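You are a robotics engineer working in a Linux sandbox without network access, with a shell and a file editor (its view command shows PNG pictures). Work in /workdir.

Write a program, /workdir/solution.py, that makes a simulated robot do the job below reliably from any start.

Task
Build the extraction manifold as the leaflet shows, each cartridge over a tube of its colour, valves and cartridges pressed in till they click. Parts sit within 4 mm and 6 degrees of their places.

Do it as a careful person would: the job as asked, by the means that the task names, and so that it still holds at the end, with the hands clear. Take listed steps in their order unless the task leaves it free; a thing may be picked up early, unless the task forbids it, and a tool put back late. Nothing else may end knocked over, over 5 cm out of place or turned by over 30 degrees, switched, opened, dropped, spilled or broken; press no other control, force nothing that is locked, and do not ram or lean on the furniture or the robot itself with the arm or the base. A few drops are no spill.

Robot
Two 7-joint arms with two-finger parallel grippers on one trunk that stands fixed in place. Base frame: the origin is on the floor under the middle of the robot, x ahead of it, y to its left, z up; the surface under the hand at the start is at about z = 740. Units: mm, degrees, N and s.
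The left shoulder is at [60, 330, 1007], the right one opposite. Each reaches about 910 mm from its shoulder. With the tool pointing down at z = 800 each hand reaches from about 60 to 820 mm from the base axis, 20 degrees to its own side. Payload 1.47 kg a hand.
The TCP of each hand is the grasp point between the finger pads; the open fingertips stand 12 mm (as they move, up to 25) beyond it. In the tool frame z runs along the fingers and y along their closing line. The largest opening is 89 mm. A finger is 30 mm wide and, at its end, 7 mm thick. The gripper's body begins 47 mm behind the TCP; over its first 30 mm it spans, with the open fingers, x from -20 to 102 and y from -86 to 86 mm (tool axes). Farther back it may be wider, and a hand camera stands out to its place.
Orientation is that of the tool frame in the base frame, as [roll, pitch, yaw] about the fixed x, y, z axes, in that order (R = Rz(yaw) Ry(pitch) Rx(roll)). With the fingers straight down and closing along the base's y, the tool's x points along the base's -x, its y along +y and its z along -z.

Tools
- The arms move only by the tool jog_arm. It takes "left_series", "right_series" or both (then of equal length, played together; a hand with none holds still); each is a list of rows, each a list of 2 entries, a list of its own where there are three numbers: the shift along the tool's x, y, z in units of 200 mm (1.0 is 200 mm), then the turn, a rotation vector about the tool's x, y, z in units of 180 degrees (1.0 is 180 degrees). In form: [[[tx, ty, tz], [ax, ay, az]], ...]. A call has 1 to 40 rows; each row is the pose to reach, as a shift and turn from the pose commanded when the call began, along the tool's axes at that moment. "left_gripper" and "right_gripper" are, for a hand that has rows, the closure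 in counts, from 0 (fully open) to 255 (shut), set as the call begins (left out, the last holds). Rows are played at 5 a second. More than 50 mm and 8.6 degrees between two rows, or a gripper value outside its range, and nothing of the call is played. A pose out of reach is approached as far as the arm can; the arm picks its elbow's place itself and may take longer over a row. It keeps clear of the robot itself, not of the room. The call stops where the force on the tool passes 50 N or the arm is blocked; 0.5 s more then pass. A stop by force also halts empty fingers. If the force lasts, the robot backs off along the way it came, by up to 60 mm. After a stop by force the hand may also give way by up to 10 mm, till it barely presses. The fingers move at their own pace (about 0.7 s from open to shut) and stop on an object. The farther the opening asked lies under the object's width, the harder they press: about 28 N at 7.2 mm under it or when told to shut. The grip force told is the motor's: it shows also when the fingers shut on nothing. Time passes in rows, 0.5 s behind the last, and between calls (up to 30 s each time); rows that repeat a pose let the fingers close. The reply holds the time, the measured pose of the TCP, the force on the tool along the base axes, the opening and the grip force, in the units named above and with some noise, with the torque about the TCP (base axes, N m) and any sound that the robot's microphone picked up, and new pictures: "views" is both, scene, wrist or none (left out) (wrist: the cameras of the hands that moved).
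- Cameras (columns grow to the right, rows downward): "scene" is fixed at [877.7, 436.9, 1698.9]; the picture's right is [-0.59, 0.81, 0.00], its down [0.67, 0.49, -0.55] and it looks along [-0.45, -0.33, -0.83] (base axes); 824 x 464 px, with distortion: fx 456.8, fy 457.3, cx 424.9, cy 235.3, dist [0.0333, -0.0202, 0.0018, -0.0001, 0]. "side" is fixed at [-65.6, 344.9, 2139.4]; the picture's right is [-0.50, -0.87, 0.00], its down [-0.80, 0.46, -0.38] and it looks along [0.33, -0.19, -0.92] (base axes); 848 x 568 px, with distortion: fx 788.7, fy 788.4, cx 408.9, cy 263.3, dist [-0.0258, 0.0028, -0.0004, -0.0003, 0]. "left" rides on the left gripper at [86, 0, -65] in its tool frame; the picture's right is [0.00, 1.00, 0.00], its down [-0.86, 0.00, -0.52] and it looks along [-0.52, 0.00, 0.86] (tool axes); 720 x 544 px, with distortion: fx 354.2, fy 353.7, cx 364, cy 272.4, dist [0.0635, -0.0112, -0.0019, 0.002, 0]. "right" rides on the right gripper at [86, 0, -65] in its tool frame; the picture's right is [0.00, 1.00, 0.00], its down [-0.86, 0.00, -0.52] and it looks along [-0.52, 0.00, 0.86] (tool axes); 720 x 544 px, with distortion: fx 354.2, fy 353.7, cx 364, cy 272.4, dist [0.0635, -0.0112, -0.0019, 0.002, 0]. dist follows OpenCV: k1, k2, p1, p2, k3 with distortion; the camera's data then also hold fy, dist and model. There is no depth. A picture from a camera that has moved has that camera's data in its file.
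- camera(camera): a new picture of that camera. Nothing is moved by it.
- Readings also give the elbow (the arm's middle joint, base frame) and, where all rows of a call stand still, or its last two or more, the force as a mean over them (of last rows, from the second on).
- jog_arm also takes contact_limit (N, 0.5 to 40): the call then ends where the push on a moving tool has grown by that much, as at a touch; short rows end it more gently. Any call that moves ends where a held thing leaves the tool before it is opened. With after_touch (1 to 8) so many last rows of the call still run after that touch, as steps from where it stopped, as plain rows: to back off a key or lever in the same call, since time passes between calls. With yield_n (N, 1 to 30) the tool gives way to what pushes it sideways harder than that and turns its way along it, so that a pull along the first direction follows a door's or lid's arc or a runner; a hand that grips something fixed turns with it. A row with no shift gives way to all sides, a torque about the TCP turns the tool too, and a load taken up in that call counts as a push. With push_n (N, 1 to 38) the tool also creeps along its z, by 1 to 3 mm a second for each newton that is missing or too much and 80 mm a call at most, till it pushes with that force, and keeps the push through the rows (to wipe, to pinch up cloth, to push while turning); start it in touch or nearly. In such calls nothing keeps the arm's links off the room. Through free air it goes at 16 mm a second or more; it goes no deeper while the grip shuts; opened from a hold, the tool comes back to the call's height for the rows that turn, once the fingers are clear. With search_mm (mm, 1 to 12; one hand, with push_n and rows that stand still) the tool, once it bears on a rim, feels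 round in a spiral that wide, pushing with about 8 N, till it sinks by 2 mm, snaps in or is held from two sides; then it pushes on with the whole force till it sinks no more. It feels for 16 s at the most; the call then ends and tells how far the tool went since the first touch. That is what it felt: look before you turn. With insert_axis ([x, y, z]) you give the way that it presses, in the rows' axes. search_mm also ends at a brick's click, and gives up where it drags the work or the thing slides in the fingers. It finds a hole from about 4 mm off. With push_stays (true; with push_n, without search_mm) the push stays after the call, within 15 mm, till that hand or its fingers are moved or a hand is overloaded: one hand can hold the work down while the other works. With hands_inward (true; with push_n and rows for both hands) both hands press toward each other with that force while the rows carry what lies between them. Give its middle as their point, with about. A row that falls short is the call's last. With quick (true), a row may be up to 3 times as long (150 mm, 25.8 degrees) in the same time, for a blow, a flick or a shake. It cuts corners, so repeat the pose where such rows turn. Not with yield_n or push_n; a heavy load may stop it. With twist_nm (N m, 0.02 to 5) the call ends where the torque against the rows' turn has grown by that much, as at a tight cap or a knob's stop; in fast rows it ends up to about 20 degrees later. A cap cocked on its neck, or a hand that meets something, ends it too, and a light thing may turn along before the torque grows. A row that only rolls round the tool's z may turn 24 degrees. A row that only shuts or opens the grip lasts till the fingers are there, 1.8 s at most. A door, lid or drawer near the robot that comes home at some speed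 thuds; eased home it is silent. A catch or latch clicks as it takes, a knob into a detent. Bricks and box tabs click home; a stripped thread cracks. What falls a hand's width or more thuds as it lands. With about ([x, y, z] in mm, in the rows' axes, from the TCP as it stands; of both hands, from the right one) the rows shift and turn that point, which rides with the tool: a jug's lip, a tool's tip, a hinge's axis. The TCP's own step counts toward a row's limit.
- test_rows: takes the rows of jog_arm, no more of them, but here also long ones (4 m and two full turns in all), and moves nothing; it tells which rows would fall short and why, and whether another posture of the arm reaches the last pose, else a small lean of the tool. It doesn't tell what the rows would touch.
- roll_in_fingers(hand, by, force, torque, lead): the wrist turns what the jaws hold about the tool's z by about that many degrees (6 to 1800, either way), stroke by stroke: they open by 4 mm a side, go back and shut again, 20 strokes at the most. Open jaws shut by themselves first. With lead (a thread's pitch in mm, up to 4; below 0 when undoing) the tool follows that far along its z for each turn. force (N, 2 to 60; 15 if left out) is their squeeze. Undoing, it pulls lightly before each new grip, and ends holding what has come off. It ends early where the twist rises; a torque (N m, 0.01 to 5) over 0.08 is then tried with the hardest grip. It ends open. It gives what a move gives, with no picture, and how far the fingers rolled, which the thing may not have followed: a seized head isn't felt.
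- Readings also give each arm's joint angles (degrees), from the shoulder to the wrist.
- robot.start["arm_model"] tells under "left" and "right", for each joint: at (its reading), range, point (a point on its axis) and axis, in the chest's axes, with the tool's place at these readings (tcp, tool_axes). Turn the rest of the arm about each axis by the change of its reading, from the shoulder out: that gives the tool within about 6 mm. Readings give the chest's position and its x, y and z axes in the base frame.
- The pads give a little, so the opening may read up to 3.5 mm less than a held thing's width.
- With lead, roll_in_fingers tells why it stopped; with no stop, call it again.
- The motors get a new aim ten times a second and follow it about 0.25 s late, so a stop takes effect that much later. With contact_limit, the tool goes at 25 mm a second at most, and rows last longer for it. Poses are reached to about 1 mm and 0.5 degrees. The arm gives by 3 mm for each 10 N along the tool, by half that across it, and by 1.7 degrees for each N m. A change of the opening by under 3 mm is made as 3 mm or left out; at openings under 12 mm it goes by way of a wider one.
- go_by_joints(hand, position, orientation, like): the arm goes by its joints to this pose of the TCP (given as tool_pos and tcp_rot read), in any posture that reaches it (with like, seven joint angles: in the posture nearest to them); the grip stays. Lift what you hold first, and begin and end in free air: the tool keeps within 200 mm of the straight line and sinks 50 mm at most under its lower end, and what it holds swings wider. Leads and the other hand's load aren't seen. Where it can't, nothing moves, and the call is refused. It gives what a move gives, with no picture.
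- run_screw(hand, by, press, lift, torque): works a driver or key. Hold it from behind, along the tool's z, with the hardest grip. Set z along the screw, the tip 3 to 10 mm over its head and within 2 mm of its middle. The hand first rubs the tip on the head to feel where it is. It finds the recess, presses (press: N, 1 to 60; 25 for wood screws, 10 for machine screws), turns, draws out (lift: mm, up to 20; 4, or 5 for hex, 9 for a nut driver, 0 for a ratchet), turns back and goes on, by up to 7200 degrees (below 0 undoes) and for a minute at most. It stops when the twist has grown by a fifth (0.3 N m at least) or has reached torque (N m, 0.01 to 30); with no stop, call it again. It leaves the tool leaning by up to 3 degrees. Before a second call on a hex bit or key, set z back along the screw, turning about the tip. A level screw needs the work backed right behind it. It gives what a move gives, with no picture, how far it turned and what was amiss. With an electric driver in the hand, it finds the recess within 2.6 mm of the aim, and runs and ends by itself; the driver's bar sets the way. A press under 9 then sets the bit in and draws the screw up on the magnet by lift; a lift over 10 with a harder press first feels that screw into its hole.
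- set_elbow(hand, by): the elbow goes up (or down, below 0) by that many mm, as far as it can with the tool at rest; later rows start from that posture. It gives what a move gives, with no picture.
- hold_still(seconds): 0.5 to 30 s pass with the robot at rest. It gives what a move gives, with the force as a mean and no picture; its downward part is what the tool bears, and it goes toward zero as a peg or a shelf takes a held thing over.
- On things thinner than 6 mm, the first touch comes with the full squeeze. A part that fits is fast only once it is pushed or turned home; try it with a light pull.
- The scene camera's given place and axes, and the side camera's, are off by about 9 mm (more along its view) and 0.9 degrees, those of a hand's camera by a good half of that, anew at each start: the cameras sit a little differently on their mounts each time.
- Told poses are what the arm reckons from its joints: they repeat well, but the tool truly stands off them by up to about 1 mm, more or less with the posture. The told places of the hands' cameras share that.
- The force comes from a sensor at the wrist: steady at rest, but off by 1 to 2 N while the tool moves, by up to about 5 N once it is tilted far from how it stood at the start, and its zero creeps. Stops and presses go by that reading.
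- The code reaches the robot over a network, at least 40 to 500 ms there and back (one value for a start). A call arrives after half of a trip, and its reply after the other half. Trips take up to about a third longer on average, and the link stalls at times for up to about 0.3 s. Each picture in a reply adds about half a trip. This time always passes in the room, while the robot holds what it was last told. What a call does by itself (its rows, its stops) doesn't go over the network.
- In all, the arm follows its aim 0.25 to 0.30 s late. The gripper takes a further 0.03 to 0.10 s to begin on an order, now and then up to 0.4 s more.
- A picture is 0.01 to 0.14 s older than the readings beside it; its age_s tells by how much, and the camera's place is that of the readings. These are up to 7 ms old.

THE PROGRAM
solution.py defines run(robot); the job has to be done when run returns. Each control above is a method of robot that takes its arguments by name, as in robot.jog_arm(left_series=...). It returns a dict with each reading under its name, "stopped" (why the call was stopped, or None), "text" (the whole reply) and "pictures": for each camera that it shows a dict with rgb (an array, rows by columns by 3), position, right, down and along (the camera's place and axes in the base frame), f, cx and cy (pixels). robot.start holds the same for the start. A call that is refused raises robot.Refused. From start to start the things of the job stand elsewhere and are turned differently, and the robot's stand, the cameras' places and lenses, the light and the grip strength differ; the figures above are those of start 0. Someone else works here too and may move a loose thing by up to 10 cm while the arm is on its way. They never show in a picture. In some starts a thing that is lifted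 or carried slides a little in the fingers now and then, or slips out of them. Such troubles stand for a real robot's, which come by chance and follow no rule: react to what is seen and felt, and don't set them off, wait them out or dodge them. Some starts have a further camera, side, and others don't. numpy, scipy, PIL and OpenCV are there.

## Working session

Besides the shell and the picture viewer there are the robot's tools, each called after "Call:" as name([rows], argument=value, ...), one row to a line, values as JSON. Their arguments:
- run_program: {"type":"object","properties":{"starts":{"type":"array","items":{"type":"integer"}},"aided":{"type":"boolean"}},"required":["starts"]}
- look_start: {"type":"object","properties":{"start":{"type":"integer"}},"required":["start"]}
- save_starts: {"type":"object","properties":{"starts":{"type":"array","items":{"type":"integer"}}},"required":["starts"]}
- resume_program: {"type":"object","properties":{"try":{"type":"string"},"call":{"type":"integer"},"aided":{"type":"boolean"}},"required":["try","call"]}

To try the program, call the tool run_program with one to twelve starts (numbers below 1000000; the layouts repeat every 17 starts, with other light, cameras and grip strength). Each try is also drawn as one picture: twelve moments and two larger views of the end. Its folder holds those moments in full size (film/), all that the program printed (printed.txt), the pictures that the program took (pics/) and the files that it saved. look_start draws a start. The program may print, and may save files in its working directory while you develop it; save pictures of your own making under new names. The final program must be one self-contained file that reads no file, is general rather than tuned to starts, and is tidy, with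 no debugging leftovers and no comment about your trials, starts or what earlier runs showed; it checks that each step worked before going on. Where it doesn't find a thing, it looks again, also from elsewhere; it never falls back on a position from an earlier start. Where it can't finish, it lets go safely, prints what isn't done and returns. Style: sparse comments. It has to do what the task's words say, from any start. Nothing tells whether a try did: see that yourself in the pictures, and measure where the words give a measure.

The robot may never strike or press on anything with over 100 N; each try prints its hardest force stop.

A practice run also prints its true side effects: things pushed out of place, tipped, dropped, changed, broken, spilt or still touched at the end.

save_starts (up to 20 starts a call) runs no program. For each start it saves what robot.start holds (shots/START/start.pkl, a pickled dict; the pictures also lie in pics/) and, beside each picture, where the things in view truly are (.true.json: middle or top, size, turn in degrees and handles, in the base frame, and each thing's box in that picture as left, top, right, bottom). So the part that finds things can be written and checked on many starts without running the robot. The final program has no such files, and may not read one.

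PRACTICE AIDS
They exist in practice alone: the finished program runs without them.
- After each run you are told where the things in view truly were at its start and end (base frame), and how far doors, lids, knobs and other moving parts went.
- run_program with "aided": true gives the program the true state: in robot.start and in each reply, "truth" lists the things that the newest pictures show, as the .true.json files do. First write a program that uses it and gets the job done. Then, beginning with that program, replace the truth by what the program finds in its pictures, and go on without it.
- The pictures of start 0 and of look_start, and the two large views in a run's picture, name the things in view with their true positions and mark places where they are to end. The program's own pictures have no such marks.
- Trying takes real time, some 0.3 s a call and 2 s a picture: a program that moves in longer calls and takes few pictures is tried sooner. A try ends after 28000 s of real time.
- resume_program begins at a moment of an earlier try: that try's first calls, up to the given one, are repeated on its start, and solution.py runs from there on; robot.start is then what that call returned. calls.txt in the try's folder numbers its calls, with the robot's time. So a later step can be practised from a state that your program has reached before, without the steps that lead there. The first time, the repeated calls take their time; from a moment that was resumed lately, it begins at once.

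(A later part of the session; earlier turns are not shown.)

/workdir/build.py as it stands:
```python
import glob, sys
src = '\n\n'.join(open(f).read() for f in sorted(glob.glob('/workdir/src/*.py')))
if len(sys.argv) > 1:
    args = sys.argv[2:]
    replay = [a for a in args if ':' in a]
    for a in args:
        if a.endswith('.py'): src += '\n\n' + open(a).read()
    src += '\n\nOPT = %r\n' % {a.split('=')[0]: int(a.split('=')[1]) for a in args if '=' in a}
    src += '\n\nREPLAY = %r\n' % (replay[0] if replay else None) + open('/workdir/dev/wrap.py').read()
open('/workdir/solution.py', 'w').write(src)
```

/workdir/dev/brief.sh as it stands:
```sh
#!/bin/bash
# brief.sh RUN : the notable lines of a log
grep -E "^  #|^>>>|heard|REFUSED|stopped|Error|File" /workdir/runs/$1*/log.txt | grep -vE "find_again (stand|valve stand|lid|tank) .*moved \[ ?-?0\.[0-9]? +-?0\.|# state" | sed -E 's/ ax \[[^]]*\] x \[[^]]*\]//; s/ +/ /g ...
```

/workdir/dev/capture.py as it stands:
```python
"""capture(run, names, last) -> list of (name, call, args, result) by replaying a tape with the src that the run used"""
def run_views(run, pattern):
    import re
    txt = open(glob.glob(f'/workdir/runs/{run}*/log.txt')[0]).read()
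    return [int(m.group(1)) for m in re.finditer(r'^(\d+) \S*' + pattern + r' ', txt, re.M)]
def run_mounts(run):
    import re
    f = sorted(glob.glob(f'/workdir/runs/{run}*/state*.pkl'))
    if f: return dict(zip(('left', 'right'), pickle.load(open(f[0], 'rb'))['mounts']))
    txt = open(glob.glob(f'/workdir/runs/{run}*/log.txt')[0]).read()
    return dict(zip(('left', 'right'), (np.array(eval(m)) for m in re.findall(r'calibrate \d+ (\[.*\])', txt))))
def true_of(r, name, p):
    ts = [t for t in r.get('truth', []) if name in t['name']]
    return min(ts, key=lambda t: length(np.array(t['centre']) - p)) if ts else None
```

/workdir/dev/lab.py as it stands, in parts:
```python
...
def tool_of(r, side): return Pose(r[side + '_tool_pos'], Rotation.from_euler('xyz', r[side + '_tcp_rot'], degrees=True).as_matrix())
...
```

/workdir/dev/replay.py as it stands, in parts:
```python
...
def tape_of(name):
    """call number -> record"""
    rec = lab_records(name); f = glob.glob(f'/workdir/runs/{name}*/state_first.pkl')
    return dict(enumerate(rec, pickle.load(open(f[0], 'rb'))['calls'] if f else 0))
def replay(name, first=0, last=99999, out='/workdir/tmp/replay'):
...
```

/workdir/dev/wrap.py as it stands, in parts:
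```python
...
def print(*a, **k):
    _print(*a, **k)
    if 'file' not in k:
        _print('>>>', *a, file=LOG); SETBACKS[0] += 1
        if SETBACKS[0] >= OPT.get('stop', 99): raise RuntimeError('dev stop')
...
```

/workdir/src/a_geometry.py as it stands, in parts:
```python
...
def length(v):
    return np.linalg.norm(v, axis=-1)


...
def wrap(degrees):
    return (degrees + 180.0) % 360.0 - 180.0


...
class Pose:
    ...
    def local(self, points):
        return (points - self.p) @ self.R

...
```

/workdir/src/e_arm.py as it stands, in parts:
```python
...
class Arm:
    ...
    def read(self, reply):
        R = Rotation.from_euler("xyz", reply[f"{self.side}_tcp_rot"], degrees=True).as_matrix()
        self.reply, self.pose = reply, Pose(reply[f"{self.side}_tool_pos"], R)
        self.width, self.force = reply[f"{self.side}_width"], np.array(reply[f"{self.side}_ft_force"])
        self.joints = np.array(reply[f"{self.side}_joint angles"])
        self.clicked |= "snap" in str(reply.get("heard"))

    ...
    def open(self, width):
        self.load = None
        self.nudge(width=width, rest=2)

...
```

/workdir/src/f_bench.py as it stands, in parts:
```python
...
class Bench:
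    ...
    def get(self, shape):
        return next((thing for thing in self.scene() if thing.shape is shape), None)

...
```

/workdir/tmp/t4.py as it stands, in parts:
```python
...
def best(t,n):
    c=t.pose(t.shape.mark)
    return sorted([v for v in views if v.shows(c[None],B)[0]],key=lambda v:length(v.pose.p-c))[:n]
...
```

```bash
cd /workdir; for r in 029_start1 029_start6; do echo == $r; dev/brief.sh $r 170 | head -42; done
```

```text
== 029_start1
calibrate 36 [-1.52, 3.69, 2.87, -0.06, 0.59, -0.06]
calibrate 43 [-3.46, -4.89, 8.82, 0.03, -0.15, 0.24]
survey valve stand[386, -89]0.90 stand[495, -89]0.73 stand[587, -121]0.66 lid[353, 420]0.89 rack[537, 355]0.68 leaflet[724, 147]0.74 valve[279, -155]0.92 valve[394, -251]
find_again rack [537.8 354.6 787.8] yaw 129.9 TRUE err [-0.2 -0.4 -0.2] yaw -50.0 tilt 0 sup 0.86/235 moved [ 0.8 -0.3 -0.3]
find_again tank [455.5 170.8 796.6] yaw 176.3 TRUE err [-0.5 -3.2 0.6] yaw 176.0 tilt 0 sup 0.77/104 moved [-0.1 -2.4 0.3]
>>> Setback: the rack does not go in
find_again tank [455.9 174.5 797.7] yaw 176.2 TRUE err [-0.1 0.5 1.7] yaw 176.0 tilt 0 sup 0.63/615 moved [0.4 3.8 1.1]
survey valve stand[386, -89]0.86 stand[496, -89]0.65 stand[587, -121]0.50 lid[353, 420]0.57 leaflet[724, 146]0.50 valve[324, -243]0.87 valve[304, -101]0.87 valve[395, -25
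find_again tank [455.8 173. 796.8] yaw 176.1 TRUE err [-0.2 -1. 0.8] yaw 176.0 tilt 0 sup 0.70/104 moved [-0.2 -1.5 -0.9]
put ====================rack [454.8 158. 799.3] yaw 176.1 TRUE err [-0.2 0. 0.3] yaw 176.0 tilt 0 sup 0.00/0.0
grasp_for red tube left final True open 30 yaw 89 lean 0 room 5.0
find_again stand [ 586.6 -122.4 743.3] yaw 90.3 sup 0.65/252 moved [-0.1 -1.4 -0.2]
inspect_rod red tube [585.5 -62.8 787.6] TRUE err [-0.5 0.2 0.6] yaw 90.0 tilt 0 sup 0.84/70
grasp_for red tube left final True open 30 yaw 113 lean 0 room 4.9
put ====================red tube [498.8 130.5 797.4] TRUE err [-0.2 -0.5 0.4] yaw 33.0 tilt 0 sup 0.00/0.0
grasp_for yellow tube left final True open 30 yaw 20 lean 0 room 10.0
inspect_rod yellow tube [585.2 -22.9 787.7] TRUE err [-0.8 0.1 0.7] yaw 90.0 tilt 0 sup 0.72/71
grasp_for yellow tube left final True open 30 yaw 65 lean 0 room 10.0
put ====================yellow tube [452.3 134.1 796.9] TRUE err [-0.7 0.1 -1.1] yaw 30.0 tilt 0 sup 0.00/0.0
grasp_for blue tube left final True open 30 yaw 162 lean 0 room 5.2
inspect_rod blue tube [ 585.3 -102.8 787.6] TRUE err [-0.7 0.2 0.6] yaw 90.0 tilt 0 sup 0.89/68
grasp_for blue tube left final True open 30 yaw -1 lean 0 room 5.1
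put ====================blue tube [407. 137.5 797.1] TRUE err [-1. -1.5 0.1] yaw 36.0 tilt 0 sup 0.00/0.0
grasp_for red tube left final True open 30 yaw 151 lean 0 room 5.3
find_again stand [ 585.3 -122.7 742.5] yaw 90.4 sup 0.73/261 moved [-1. -0.5 -0.9]
inspect_rod red tube [ 585.6 -142.6 787.5] TRUE err [-0.4 0.4 0.5] yaw 90.0 tilt 0 sup 0.85/68
grasp_for red tube left final True open 30 yaw 102 lean 0 room 5.3
>>> Setback: the left hand fell short of its aim
>>> Setback: the left hand fell short of its aim
>>> Setback: the left hand fell short of its aim
>>> Setback: the left hand fell short of its aim
>>> Setback: the left hand fell short of its aim
>>> Setback: the left hand fell short of its aim
>>> Setback: the left hand fell short of its aim
find_again tank [455.9 174.6 797.4] yaw 176.3 TRUE err [-0.1 0.6 1.4] yaw 176.0 tilt 0 sup 0.82/415 moved [0.3 1.1 1.1]
survey valve stand[386, -89]0.92 stand[587, -121]0.84 stand[495, -89]0.74 lid[353, 420]0.85 leaflet[724, 147]0.77 valve[323, -243]0.90 valve[304, -101]0.87 blue cartridge
find_again stand [495.2 -90.1 738.2] yaw 90.1 sup 0.80/106 moved [-0.1 -1.2 -0.8]
>>> Not done: the red tube is not put in
>>> Not done: the yellow tube is not put in
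>>> Not done: the blue tube is not put in
>>> Not done: the lid is not put in
>>> Not done: the valve is not put in
== 029_start6
calibrate 36 [-2.58, 0.09, -3.54, 0.08, -0.09, -0.09]
calibrate 46 [-2.24, -2.33, 12.57, -0.26, 0.76, -0.44]
survey valve stand[434, -89]0.73 stand[543, -89]0.81 stand[666, -72]0.67 lid[442, 440]0.96 rack[643, 420]0.82 leaflet[811, 292]0.65 valve[700, -283]0.89 blue tube[677, -1
find_again rack [643.2 419.6 787.7] yaw 25.4 TRUE err [ 0.2 -0.4 -0.3] yaw -155.0 tilt 0 sup 0.94/229 moved [ 0.4 -0.5 -0. ]
>>> Setback: the rack does not go in
find_again None
>>> Setback: the tank is not to be seen
find_again None
>>> Setback: the tank is not to be seen
find_again None
>>> Setback: the tank is not to be seen
find_again None
>>> Setback: the tank is not to be seen
find_again None
>>> Setback: the tank is not to be seen
>>> Not done: the rack is not put in
>>> Not done: the red tube is not put in
>>> Not done: the yellow tube is not put in
>>> Not done: the blue tube is not put in
>>> Not done: the red tube is not put in
>>> Not done: the yellow tube is not put in
>>> Not done: the blue tube is not put in
>>> Not done: the lid is not put in
 File "solution.py", line 1862, in run
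 File "solution.py", line 1761, in run
 File "solution.py", line 1754, in report
 File "solution.py", line 1821, in print
 if SETBACKS[0] >= OPT.get('stop', 99): raise RuntimeError('dev stop')
RuntimeError: dev stop
```

```bash
cd /workdir && grep -n "fell short" -B7 -A3 runs/029_start1/log.txt | head -42 | cut -c1-220; echo; grep -n "fell short" -B7 -A3 runs/029_start5/log.txt | head -24 | cut -c1-220; echo; grep -n "does not go in" -B70 -A12 runs/029_start6/log.txt | cut -c1-200 | awk 'NR<22 || NR>66'
```

```text
228-  # inspect_rod red tube [ 585.6 -142.6  787.5] ax [0.0, 0.0, -1.0] x [-1.0, 0.0, -0.0] TRUE err [-0.4  0.4  0.5] yaw 90.0 tilt 0 sup 0.85/68
229-  # grasp_for red tube left final True open 30 yaw 102 lean 0 room 5.3
230-193 fetch>pick>travel l [ 585.5 -142.5  910.1] F [-0.3  0.1 -0.6] w 88.3  
231-194 fetch>pick>jog l [ 585.1 -142.7  907.6] F [-0.2 -0.3 -0.3] w 30.4  
232-195 fetch>pick>feel>jog l [ 585.3 -143.2  833.7] F [-0.1 -0.1 -0.3] w 30.1  
233-196 fetch>pick>grip l [ 585.3 -143.3  833.9] F [-0.1 -0.3 -0.4] w 15.5  
234-197 fetch>pick>rise>jog l [ 583.6 -142.1  914.1] F [-0.4 -0.2 -0.4] w 15.5  
235:>>> Setback: the left hand fell short of its aim
236-198 recover>open r [ 330.2 -539.8 1090.2] F [ 0.1  0.  -0.5] w 88.7  
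237-199 recover>rise>jog l [ 582.5 -140.   923.4] F [ 0.  -0.3 -0.9] w 15.5  
238:>>> Setback: the left hand fell short of its aim
239-200 recover>open r [ 330.2 -539.9 1090.1] F [ 0.  -0.1 -0.6] w 88.7  
240-201 recover>rise>jog l [ 581.  -138.5  934.5] F [-0.9 -0.2 -0.9] w 15.5  
241:>>> Setback: the left hand fell short of its aim
242-202 recover>open r [ 330.2 -539.8 1090.1] F [ 0.  -0.1 -0.6] w 88.7  
243-203 recover>rise>jog l [ 580.2 -137.7  943.3] F [-0.4 -0.3 -0.6] w 15.5  
244:>>> Setback: the left hand fell short of its aim
245-204 recover>open r [ 330.2 -539.8 1090.1] F [ 0.   0.  -0.6] w 88.7  
246-205 recover>rise>jog l [ 578.6 -136.2  952.5] F [-0.5 -0.4 -0.5] w 15.5  
247:>>> Setback: the left hand fell short of its aim
248-206 recover>open r [ 330.2 -539.8 1090.2] F [-0.1 -0.1 -0.7] w 88.7  
249-207 recover>rise>jog l [ 576.8 -135.9  957.9] F [-0.2 -0.2 -0.8] w 15.5  
250:>>> Setback: the left hand fell short of its aim
251-  # state 207
252-208 stand_up>travel>rise>jog l [ 575.4 -133.9  964.2] F [-0.2 -0.6 -0.6] w 15.5  
253:>>> Setback: the left hand fell short of its aim
254-209 recover>open r [ 330.2 -539.8 1090.2] F [ 0.  -0.1 -0.6] w 88.7  
255-210 recover>rise>jog l [ 574.6 -133.1  969.1] F [-0.3 -0.7 -0.3] w 15.5  
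256-211 survey>overview>travel l [ 371.7  479.7 1079.2] F [-0.7 -1.  -0.3] w 15.5  

124-  # inspect_rod blue tube [692.   28.1 788.3] ax [0.0, 0.01, -1.0] x [-1.0, 0.0, -0.0] TRUE err [0.  1.1 1.3] yaw 97.0 tilt 0 sup 0.89/70
125-  # grasp_for blue tube left final True open 30 yaw 71 lean 0 room 2.8
126-100 fetch>pick>travel l [691.7  27.6 908.8] F [-0.1  0.3  0. ] w 88.4  
127-101 fetch>pick>jog l [691.9  27.9 909. ] F [-0.3  0.2 -0.1] w 29.6  
128-102 fetch>pick>feel>jog l [692.   28.  834.8] F [-0.4  0.4  0.1] w 29.6  
129-103 fetch>pick>grip l [692.   28.  834.8] F [-0.4  0.5  0.1] w 15.9  
130-104 fetch>pick>rise>jog l [690.8  28.8 941.1] F [-0.1 -0.4 -0.5] w 15.9  
131:>>> Setback: the left hand fell short of its aim
132-105 recover>open r [ 330.1 -539.9 1090.1] F [0. 0. 0.] w 88.8  
133-106 recover>rise>jog l [689.5  29.4 945.1] F [-0.2  0.1 -0.3] w 15.9  
134:>>> Setback: the left hand fell short of its aim
135-107 recover>open r [ 330.1 -540.  1090.1] F [-0.1 -0.1  0.1] w 88.8  
136-108 recover>rise>jog l [687.9  30.3 954.4] F [-0.8  0.3 -0.3] w 15.9  
137:>>> Setback: the left hand fell short of its aim
138-109 recover>open r [ 330.1 -540.  1090.1] F [-0.1  0.   0.1] w 88.8  
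139-110 recover>rise>jog l [686.7  30.2 959.5] F [0.2 0.1 0.3] w 15.9  
140:>>> Setback: the left hand fell short of its aim
141-111 recover>open r [ 330.1 -540.  1090.1] F [-0.1  0.   0.2] w 88.8  
142-112 recover>rise>jog l [685.1  31.1 966.2] F [-0.2 -0.1 -0.3] w 15.9  
143:>>> Setback: the left hand fell short of its aim
144-113 recover>open r [ 330.1 -540.  1090.2] F [-0.2  0.   0.1] w 88.8  
145-114 recover>rise>jog l [683.4  32.  972. ] F [-0.1  0.  -0.2] w 15.9  
146-115 survey>overview>travel l [ 397.   465.7 1078.6] F [-0.4  0.   0.4] w 15.9  

53-49 put_plate>inspect>views_of>look l [603.4 414.3 996.7] F [ 0.5  0.  -0.3] w 88.9 PIC 
54-50 put_plate>inspect>views_of>travel l [658.1 323.8 975.5] F [ 0.2  0.4 -0.1] w 88.9  
55-51 put_plate>inspect>views_of>look l [657.9 324.1 975.3] F [ 0.3  0.4 -0.2] w 88.9 PIC 
56-  # find_again rack [643.2 419.6 787.7] yaw 25.4 TRUE err [ 0.2 -0.4 -0.3] yaw -155.0 tilt 0 sup 0.94/229 moved [ 0.4 -0.5 -0. ]
57-52 put_plate>pick>travel l [643.5 419.1 908.2] F [ 0.2  0.3 -0.6] w 88.9  
58-53 put_plate>pick>jog l [643.3 420.6 907.5] F [ 0.4  0.2 -0.1] w 44.3  
59-54 put_plate>pick>feel>jog l [642.9 419.8 828.3] F [ 0.2  0.4 -0.2] w 44.3  
60-55 put_plate>pick>grip l [642.8 420.  828.3] F [-0.5 -0.1  1.2] w 13.7  
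61-56 put_plate>pick>rise>jog l [643.  419.3 971.8] F [ 0.5  0.2 -2.3] w 13.7  
62-57 put_plate>aim>travel l [ 397.3  214.2 1107.3] F [ 0.2  0.4 -1.9] w 13.7  
63-58 put_plate>aim>look l [ 397.5  214.  1107.6] F [ 0.2  0.3 -1.9] w 13.7 PIC 
64-  # find_again tank [472.8 213.9 796.6] yaw 89.5 TRUE err [-0.2 -0.1  0.6] yaw 89.0 tilt 0 sup 0.83/144 moved [-0.3  0.4 -0.2]
65-59 put_plate>travel l [459.  214.7 971.5] F [ 0.2  0.2 -1.7] w 13.7  
66-60 put_plate>lower>jog l [458.7 214.4 946.8] F [ 0.2  0.5 -2.1] w 13.7  
67-61 put_plate>lower>feel>jog l [458.9 213.3 939.9] F [ 0.2  0.4 -1.9] w 13.7  touch
68-62 put_plate>lower l [458.4 214.7 944.8] F [ 0.3  0.3 -1.9] w 13.7  
69-63 put_plate>lower>jog l [459.9 213.8 946.5] F [ 0.2  0.2 -2. ] w 13.7  
70-64 put_plate>lower>feel>jog l [460.8 213.9 938.4] F [ 0.2  0.3 -1.8] w 13.7  touch
71-65 put_plate>lower l [460.5 214.4 943.5] F [ 0.2  0.3 -1.9] w 13.7  
72-66 put_plate>lower>jog l [458.6 215.9 945.9] F [ 0.4  0.2 -1.9] w 13.7  
73-67 put_plate>lower>feel>jog l [458.9 216.1 942.6] F [ 0.3  0.2 -2. ] w 13.7  touch
119-113 put_plate>lower l [460.8 211.8 941.9] F [ 0.1  0.4 -2. ] w 13.7  
120-114 put_plate>lower>jog l [461.6 215.2 945.9] F [ 0.2  0.  -2.1] w 13.7  
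121-115 put_plate>lower>feel>jog l [461.8 215.2 937.5] F [ 0.4  0.3 -1.8] w 13.7  touch
122-116 put_plate>lower l [461.7 215.3 942.5] F [ 0.   0.3 -1.8] w 13.7  
123:>>> Setback: the rack does not go in
124-117 recover>open r [ 329.8 -540.2 1090.1] F [ 0.5  0.3 -0.2] w 88.9  
125-118 recover>rise>jog l [462.4 214.8 972.6] F [ 0.3  0.2 -2. ] w 13.7  
126-119 survey>overview>travel l [ 397.7  464.7 1078.5] F [ 0.1  0.2 -2. ] w 13.7  
127-120 survey>overview>look l [ 397.9  464.4 1078.5] F [ 0.1  0.2 -2.1] w 13.7 PIC 
128-121 survey>overview>travel l [ 398.3  164.8 1078.4] F [ 0.   0.1 -2.2] w 13.7  
129-122 survey>overview>look l [ 398.3  165.2 1078.4] F [ 0.1  0.3 -2. ] w 13.7 PIC 
130-123 survey>overview>travel l [ 586.1  165.  1058.6] F [ 0.1  0.1 -1.5] w 13.7  
131-124 survey>overview>look l [ 586.2  164.7 1058.5] F [ 0.1  0.3 -1.9] w 13.7 PIC 
132-125 survey>overview>travel l [ 586.2  465.1 1059.2] F [ 0.3  0.4 -1.9] w 13.7  
133-126 survey>overview>look l [ 586.2  464.6 1058.4] F [ 0.3  0.3 -1.9] w 13.7 PIC 
134-127 survey>overview>park>travel l [ 329.8  540.  1090.1] F [ 0.2  0.5 -2.3] w 13.7  
135-128 survey>overview>travel r [ 397.6 -284.4 1078.5] F [0.4 0.4 0. ] w 88.9  
```

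```bash
cd /workdir && cat > dev/track.py <<'EOF'
"""track.py RUN name first last: truth of a thing relative to the nearest hand"""
exec(open('/workdir/dev/replay.py').read())
run,name,a,b=sys.argv[1:5]; T=tape_of(run); last=None
for k in range(int(a),int(b)+1):
    if k not in T or isinstance(T[k][2],str): continue
    r=T[k][2]; best=None
    for side in ('left','right'):
        tool=tool_of(r,side); t=true_of(r,name,tool.p)
        if t and (best is None or length(tool.p-t['centre'])<best[0]): best=(length(tool.p-t['centre']),side,tool,t)
    if best:
        _,side,tool,t=best; key=(t['centre'],t['yaw'],t['tilt'])
        if key!=last: print(k,T[k][0][:3],'t',r['time'],side[0],t['centre'],'yaw',t['yaw'],'tilt',t['tilt'],'in tool',tool.local(np.array(t['centre'])).round(1),'relyaw %.0f'%wrap(t['yaw']-tool.yaw),'w',r[side+'_width'],r[side+'_grip_force'],r.get('heard') or '')
        last=key
EOF
python3 dev/track.py 029_start6 rack 53 64; echo; grep -n "put_plate" runs/029_start1/log.txt | sed -n 8,22p | cut -c1-120; python3 dev/track.py 029_start1 rack 50 64; python3 dev/track.py 029_start1 rack 112 145; echo;  dev/brief.sh 029_start2 170 | tail -32 | head -20
```

```text
53 jog t 136.8 l [643.0, 420.0, 788.0] yaw -155.0 tilt 0 in tool [ -0.    0.5 119.5] relyaw -90 w 44.3 0.1 
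55 jog t 142.6 l [642.0, 421.0, 788.0] yaw -155.0 tilt 0 in tool [-1.4  0.3 40.3] relyaw -91 w 13.7 27.7 
56 jog t 144.2 l [642.0, 420.0, 932.0] yaw -155.0 tilt 0 in tool [-1.2  0.5 39.8] relyaw -91 w 13.7 28.5 
57 go_ t 146.8 l [397.0, 215.0, 1067.0] yaw -90.0 tilt 0 in tool [-0.6 -0.7 40.3] relyaw -90 w 13.7 28.8 
59 go_ t 149.3 l [458.0, 215.0, 931.0] yaw -90.0 tilt 0 in tool [-0.9 -0.4 40.5] relyaw -90 w 13.7 28.0 
60 jog t 150.3 l [457.0, 215.0, 906.0] yaw -91.0 tilt 1 in tool [-1.2 -0.6 40.8] relyaw -90 w 13.7 28.3 
61 jog t 151.6 l [456.0, 214.0, 900.0] yaw -91.0 tilt 3 in tool [-2.5 -0.7 39.9] relyaw -90 w 13.7 27.8 
62 jog t 152.4 l [456.0, 215.0, 904.0] yaw -91.0 tilt 3 in tool [-2.  -0.3 40.8] relyaw -90 w 13.7 27.7 
63 jog t 153.3 l [458.0, 214.0, 906.0] yaw -91.0 tilt 3 in tool [-1.8 -0.1 40.5] relyaw -91 w 13.7 28.0 
64 jog t 154.7 l [458.0, 214.0, 898.0] yaw -91.0 tilt 5 in tool [-2.7 -0.1 40.4] relyaw -91 w 13.7 27.9 

55:51 put_plate>inspect>views_of>look l [634.  360.1 975.9] F [-0.3 -0.3 -0.3] w 88.7 PIC 
57:52 put_plate>pick>travel l [537.5 354.7 907.8] F [ 0.3 -0.2  0.2] w 88.7  
58:53 put_plate>pick>jog l [538.  354.9 907.8] F [-0.1  0.   0. ] w 43.7  
59:54 put_plate>pick>feel>jog l [537.2 354.3 827.8] F [0.1 0.2 0.1] w 43.7  
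60:55 put_plate>pick>grip l [537.6 354.6 828.2] F [-0.1  0.2  0.1] w 13.6  
61:56 put_plate>pick>rise>jog l [537.1 353.6 971.9] F [ 0.   0.2 -2. ] w 13.6  
62:57 put_plate>aim>travel l [ 458.4  217.4 1108.3] F [-0.1  0.3 -1.7] w 13.6  
63:58 put_plate>aim>look l [ 458.5  217.3 1107.9] F [-0.2  0.5 -1.8] w 13.6 PIC 
65:59 put_plate>travel l [454.6 156.  972.3] F [ 0.2  0.3 -2.4] w 13.6  
66:60 put_plate>lower>jog l [455.4 156.  947.3] F [-0.1  0.4 -1.9] w 13.6  
67:61 put_plate>lower>feel>jog l [455.  156.  941.5] F [-0.3 -0.1 -2. ] w 13.6  touch
68:62 put_plate>lower l [455.4 156.1 946.4] F [ 0.1  0.2 -1.9] w 13.6  
69:63 put_plate>lower>jog l [456.1 156.6 946.6] F [ 0.1  0.1 -1.8] w 13.6  
70:64 put_plate>lower>feel>jog l [455.8 156.6 940.5] F [-0.1 -0.1 -1.7] w 13.6  touch
71:65 put_plate>lower l [456.3 156.8 945.6] F [-0.2  0.2 -1.9] w 13.6  
50 go_ t 138.5 l [538.0, 355.0, 788.0] yaw -50.0 tilt 0 in tool [-66.7  -0.  200.3] relyaw -53 w 88.7 0.1 
56 jog t 150.8 l [537.0, 354.0, 932.0] yaw -50.0 tilt 0 in tool [ 0.5 -0.4 39.9] relyaw -90 w 13.6 27.8 
57 go_ t 154.0 l [458.0, 217.0, 1068.0] yaw 176.0 tilt 0 in tool [ 0.6  0.4 40.3] relyaw -90 w 13.6 27.6 
59 go_ t 156.7 l [455.0, 156.0, 932.0] yaw 176.0 tilt 0 in tool [ 0.3 -0.4 40.3] relyaw -90 w 13.6 28.2 
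60 jog t 157.6 l [455.0, 156.0, 907.0] yaw 176.0 tilt 0 in tool [ 0.4  0.4 40.3] relyaw -90 w 13.6 28.1 
61 jog t 158.9 l [455.0, 155.0, 901.0] yaw 176.0 tilt 1 in tool [ 1.4 -0.2 40.5] relyaw -90 w 13.6 28.6 
62 jog t 159.8 l [455.0, 155.0, 906.0] yaw 176.0 tilt 1 in tool [ 1.5  0.3 40.4] relyaw -90 w 13.6 27.7 
63 jog t 160.7 l [456.0, 156.0, 906.0] yaw 176.0 tilt 1 in tool [ 1.  -0.  40.6] relyaw -90 w 13.6 28.0 
64 jog t 162.1 l [456.0, 156.0, 900.0] yaw 176.0 tilt 2 in tool [ 0.9 -0.2 40.5] relyaw -90 w 13.6 28.0 
112 jog t 215.0 l [458.0, 154.0, 901.0] yaw 172.0 tilt 0 in tool [ 0.8 -0.5 39.4] relyaw -94 w 13.6 27.6 
113 jog t 215.9 l [458.0, 155.0, 906.0] yaw 171.0 tilt 0 in tool [ 0.1 -0.3 39.4] relyaw -95 w 13.6 28.1 
114 jog t 216.9 l [457.0, 156.0, 907.0] yaw 171.0 tilt 0 in tool [ 0.4  0.3 39.1] relyaw -95 w 13.6 27.9 
115 jog t 218.3 l [458.0, 156.0, 901.0] yaw 171.0 tilt 0 in tool [-0.2 -0.5 39.3] relyaw -95 w 13.6 28.2 
116 jog t 219.2 l [458.0, 156.0, 906.0] yaw 171.0 tilt 0 in tool [ 0.1 -0.2 38.8] relyaw -95 w 13.6 27.6 
118 jog t 221.4 l [457.0, 156.0, 933.0] yaw 171.0 tilt 0 in tool [ 0.3  0.1 39.3] relyaw -95 w 13.6 28.1 
119 go_ t 226.9 l [390.0, 465.0, 1040.0] yaw 85.0 tilt 12 in tool [ 0.4 -0.1 39.6] relyaw -95 w 13.6 27.5 
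121 go_ t 235.0 l [390.0, 165.0, 1040.0] yaw 85.0 tilt 12 in tool [ 0.3 -0.  39.6] relyaw -95 w 13.6 28.3 
123 go_ t 240.7 l [607.0, 165.0, 1025.0] yaw -94.0 tilt 32 in tool [ 0.5  0.1 39.3] relyaw -94 w 13.6 28.2 
124 jog t 241.6 l [606.0, 165.0, 1025.0] yaw -94.0 tilt 32 in tool [-0.4 -0.  39.4] relyaw -94 w 13.6 27.6 
125 go_ t 243.8 l [606.0, 465.0, 1025.0] yaw -94.0 tilt 32 in tool [-0.2  0.1 39. ] relyaw -94 w 13.6 28.3 
126 jog t 244.7 l [607.0, 465.0, 1025.0] yaw -94.0 tilt 32 in tool [ 0.2 -0.  39.8] relyaw -94 w 13.6 28.0 
127 go_ t 247.2 l [330.0, 540.0, 1051.0] yaw -155.0 tilt 0 in tool [ 0.1 -0.3 38.8] relyaw -95 w 13.6 27.6 
128 go_ t 249.5 l [330.0, 540.0, 1050.0] yaw -155.0 tilt 0 in tool [ 0.2 -0.1 39.6] relyaw -95 w 13.6 27.8 
130 go_ t 252.0 l [330.0, 541.0, 1050.0] yaw -155.0 tilt 1 in tool [-0.1 -0.5 39.8] relyaw -95 w 13.6 27.9 
131 jog t 252.9 l [330.0, 540.0, 1050.0] yaw -155.0 tilt 0 in tool [-0.2  0.3 39.7] relyaw -95 w 13.6 28.0 
136 go_ t 279.4 l [459.0, 219.0, 1069.0] yaw 171.0 tilt 0 in tool [-0.5  0.4 38.9] relyaw -95 w 13.6 28.3 
138 go_ t 282.8 l [455.0, 158.0, 932.0] yaw 176.0 tilt 0 in tool [-0.   0.3 39.4] relyaw -95 w 13.6 28.0 
139 jog t 283.7 l [455.0, 158.0, 906.0] yaw 176.0 tilt 0 in tool [-0.2 -0.3 39.5] relyaw -95 w 13.6 28.1 
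140 jog t 289.4 l [455.0, 158.0, 799.0] yaw 176.0 tilt 0 in tool [ 0.4  0.2 39.2] relyaw -95 w 13.6 27.9 

measure_seated yellow tube dz 0.2 lean 0.5 roll 0.0 yaw 93.0 err [-0.3 -0.2 0.6] yaw 123.0 tilt 0 sup 0.77/106
measure_seated blue tube dz -0.1 lean 0.3 roll -0.0 yaw 93.3 err [-1.2 0.6 0.4] yaw 130.0 tilt 0 sup 0.89/110
measure_seated red tube dz 0.6 lean 0.3 roll -0.0 yaw 93.2 err [-0.8 0.8 0.6] yaw 133.0 tilt 0 sup 0.92/96
measure_seated yellow tube dz 0.2 lean 0.5 roll 0.0 yaw 93.6 err [-0.4 1.6 0.4] yaw 136.0 tilt 0 sup 0.92/100
measure_seated blue tube dz -0.7 lean 0.6 roll -0.0 yaw 93.4 err [-0.3 0.6 0.3] yaw 138.0 tilt 0 sup 0.87/103
find_again tank [485.8 249.3 796.3] yaw 3.5 sup 0.67/43 moved [-39. 15. -0.2]
find_again None
>>> Setback: the tank is not to be seen
find_again None
>>> Setback: the tank is not to be seen
find_again None
>>> Setback: the tank is not to be seen
find_again None
>>> Setback: the tank is not to be seen
242 survey>overview>travel l [ 366.9 186.6 1079.3] F [ 0.3 -0.4 0.1] w 0.0 heard: thud stopped (left hand): the held thing left the tool; the commanded pose 
>>> Setback: the lid slipped out of the left hand
find_again tank [539.4 250.3 795.7] yaw 93.2 TRUE err [-0.6 0.3 -0.3] yaw 93.0 tilt 0 sup 0.73/449 moved [ 39.6 -14.8 -0.6]
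>>> Setback: the lid is not to be seen
>>> Not done: the lid is not put in
>>> Not done: the valve is not put in
```

```bash
cd /workdir && wc -l src/*.py dev/*.py build.py
```

```text
   143 src/a_geometry.py
   215 src/b_shapes.py
   213 src/c_vision.py
   228 src/d_search.py
   244 src/e_arm.py
   164 src/f_bench.py
   542 src/g_job.py
    46 dev/base0.py
    48 dev/cal1.py
    14 dev/capture.py
     9 dev/fake.py
    31 dev/hooks.py
    78 dev/kin.py
    56 dev/lab.py
    13 dev/mont.py
    35 dev/off.py
    21 dev/p_twist.py
    17 dev/probe_hold.py
   119 dev/probe_survey.py
    19 dev/probe_way.py
    21 dev/replay.py
     7 dev/t_common.py
     6 dev/t_go.py
    13 dev/track.py
     6 dev/truth.py
    97 dev/wrap.py
    10 build.py
  2415 total
```

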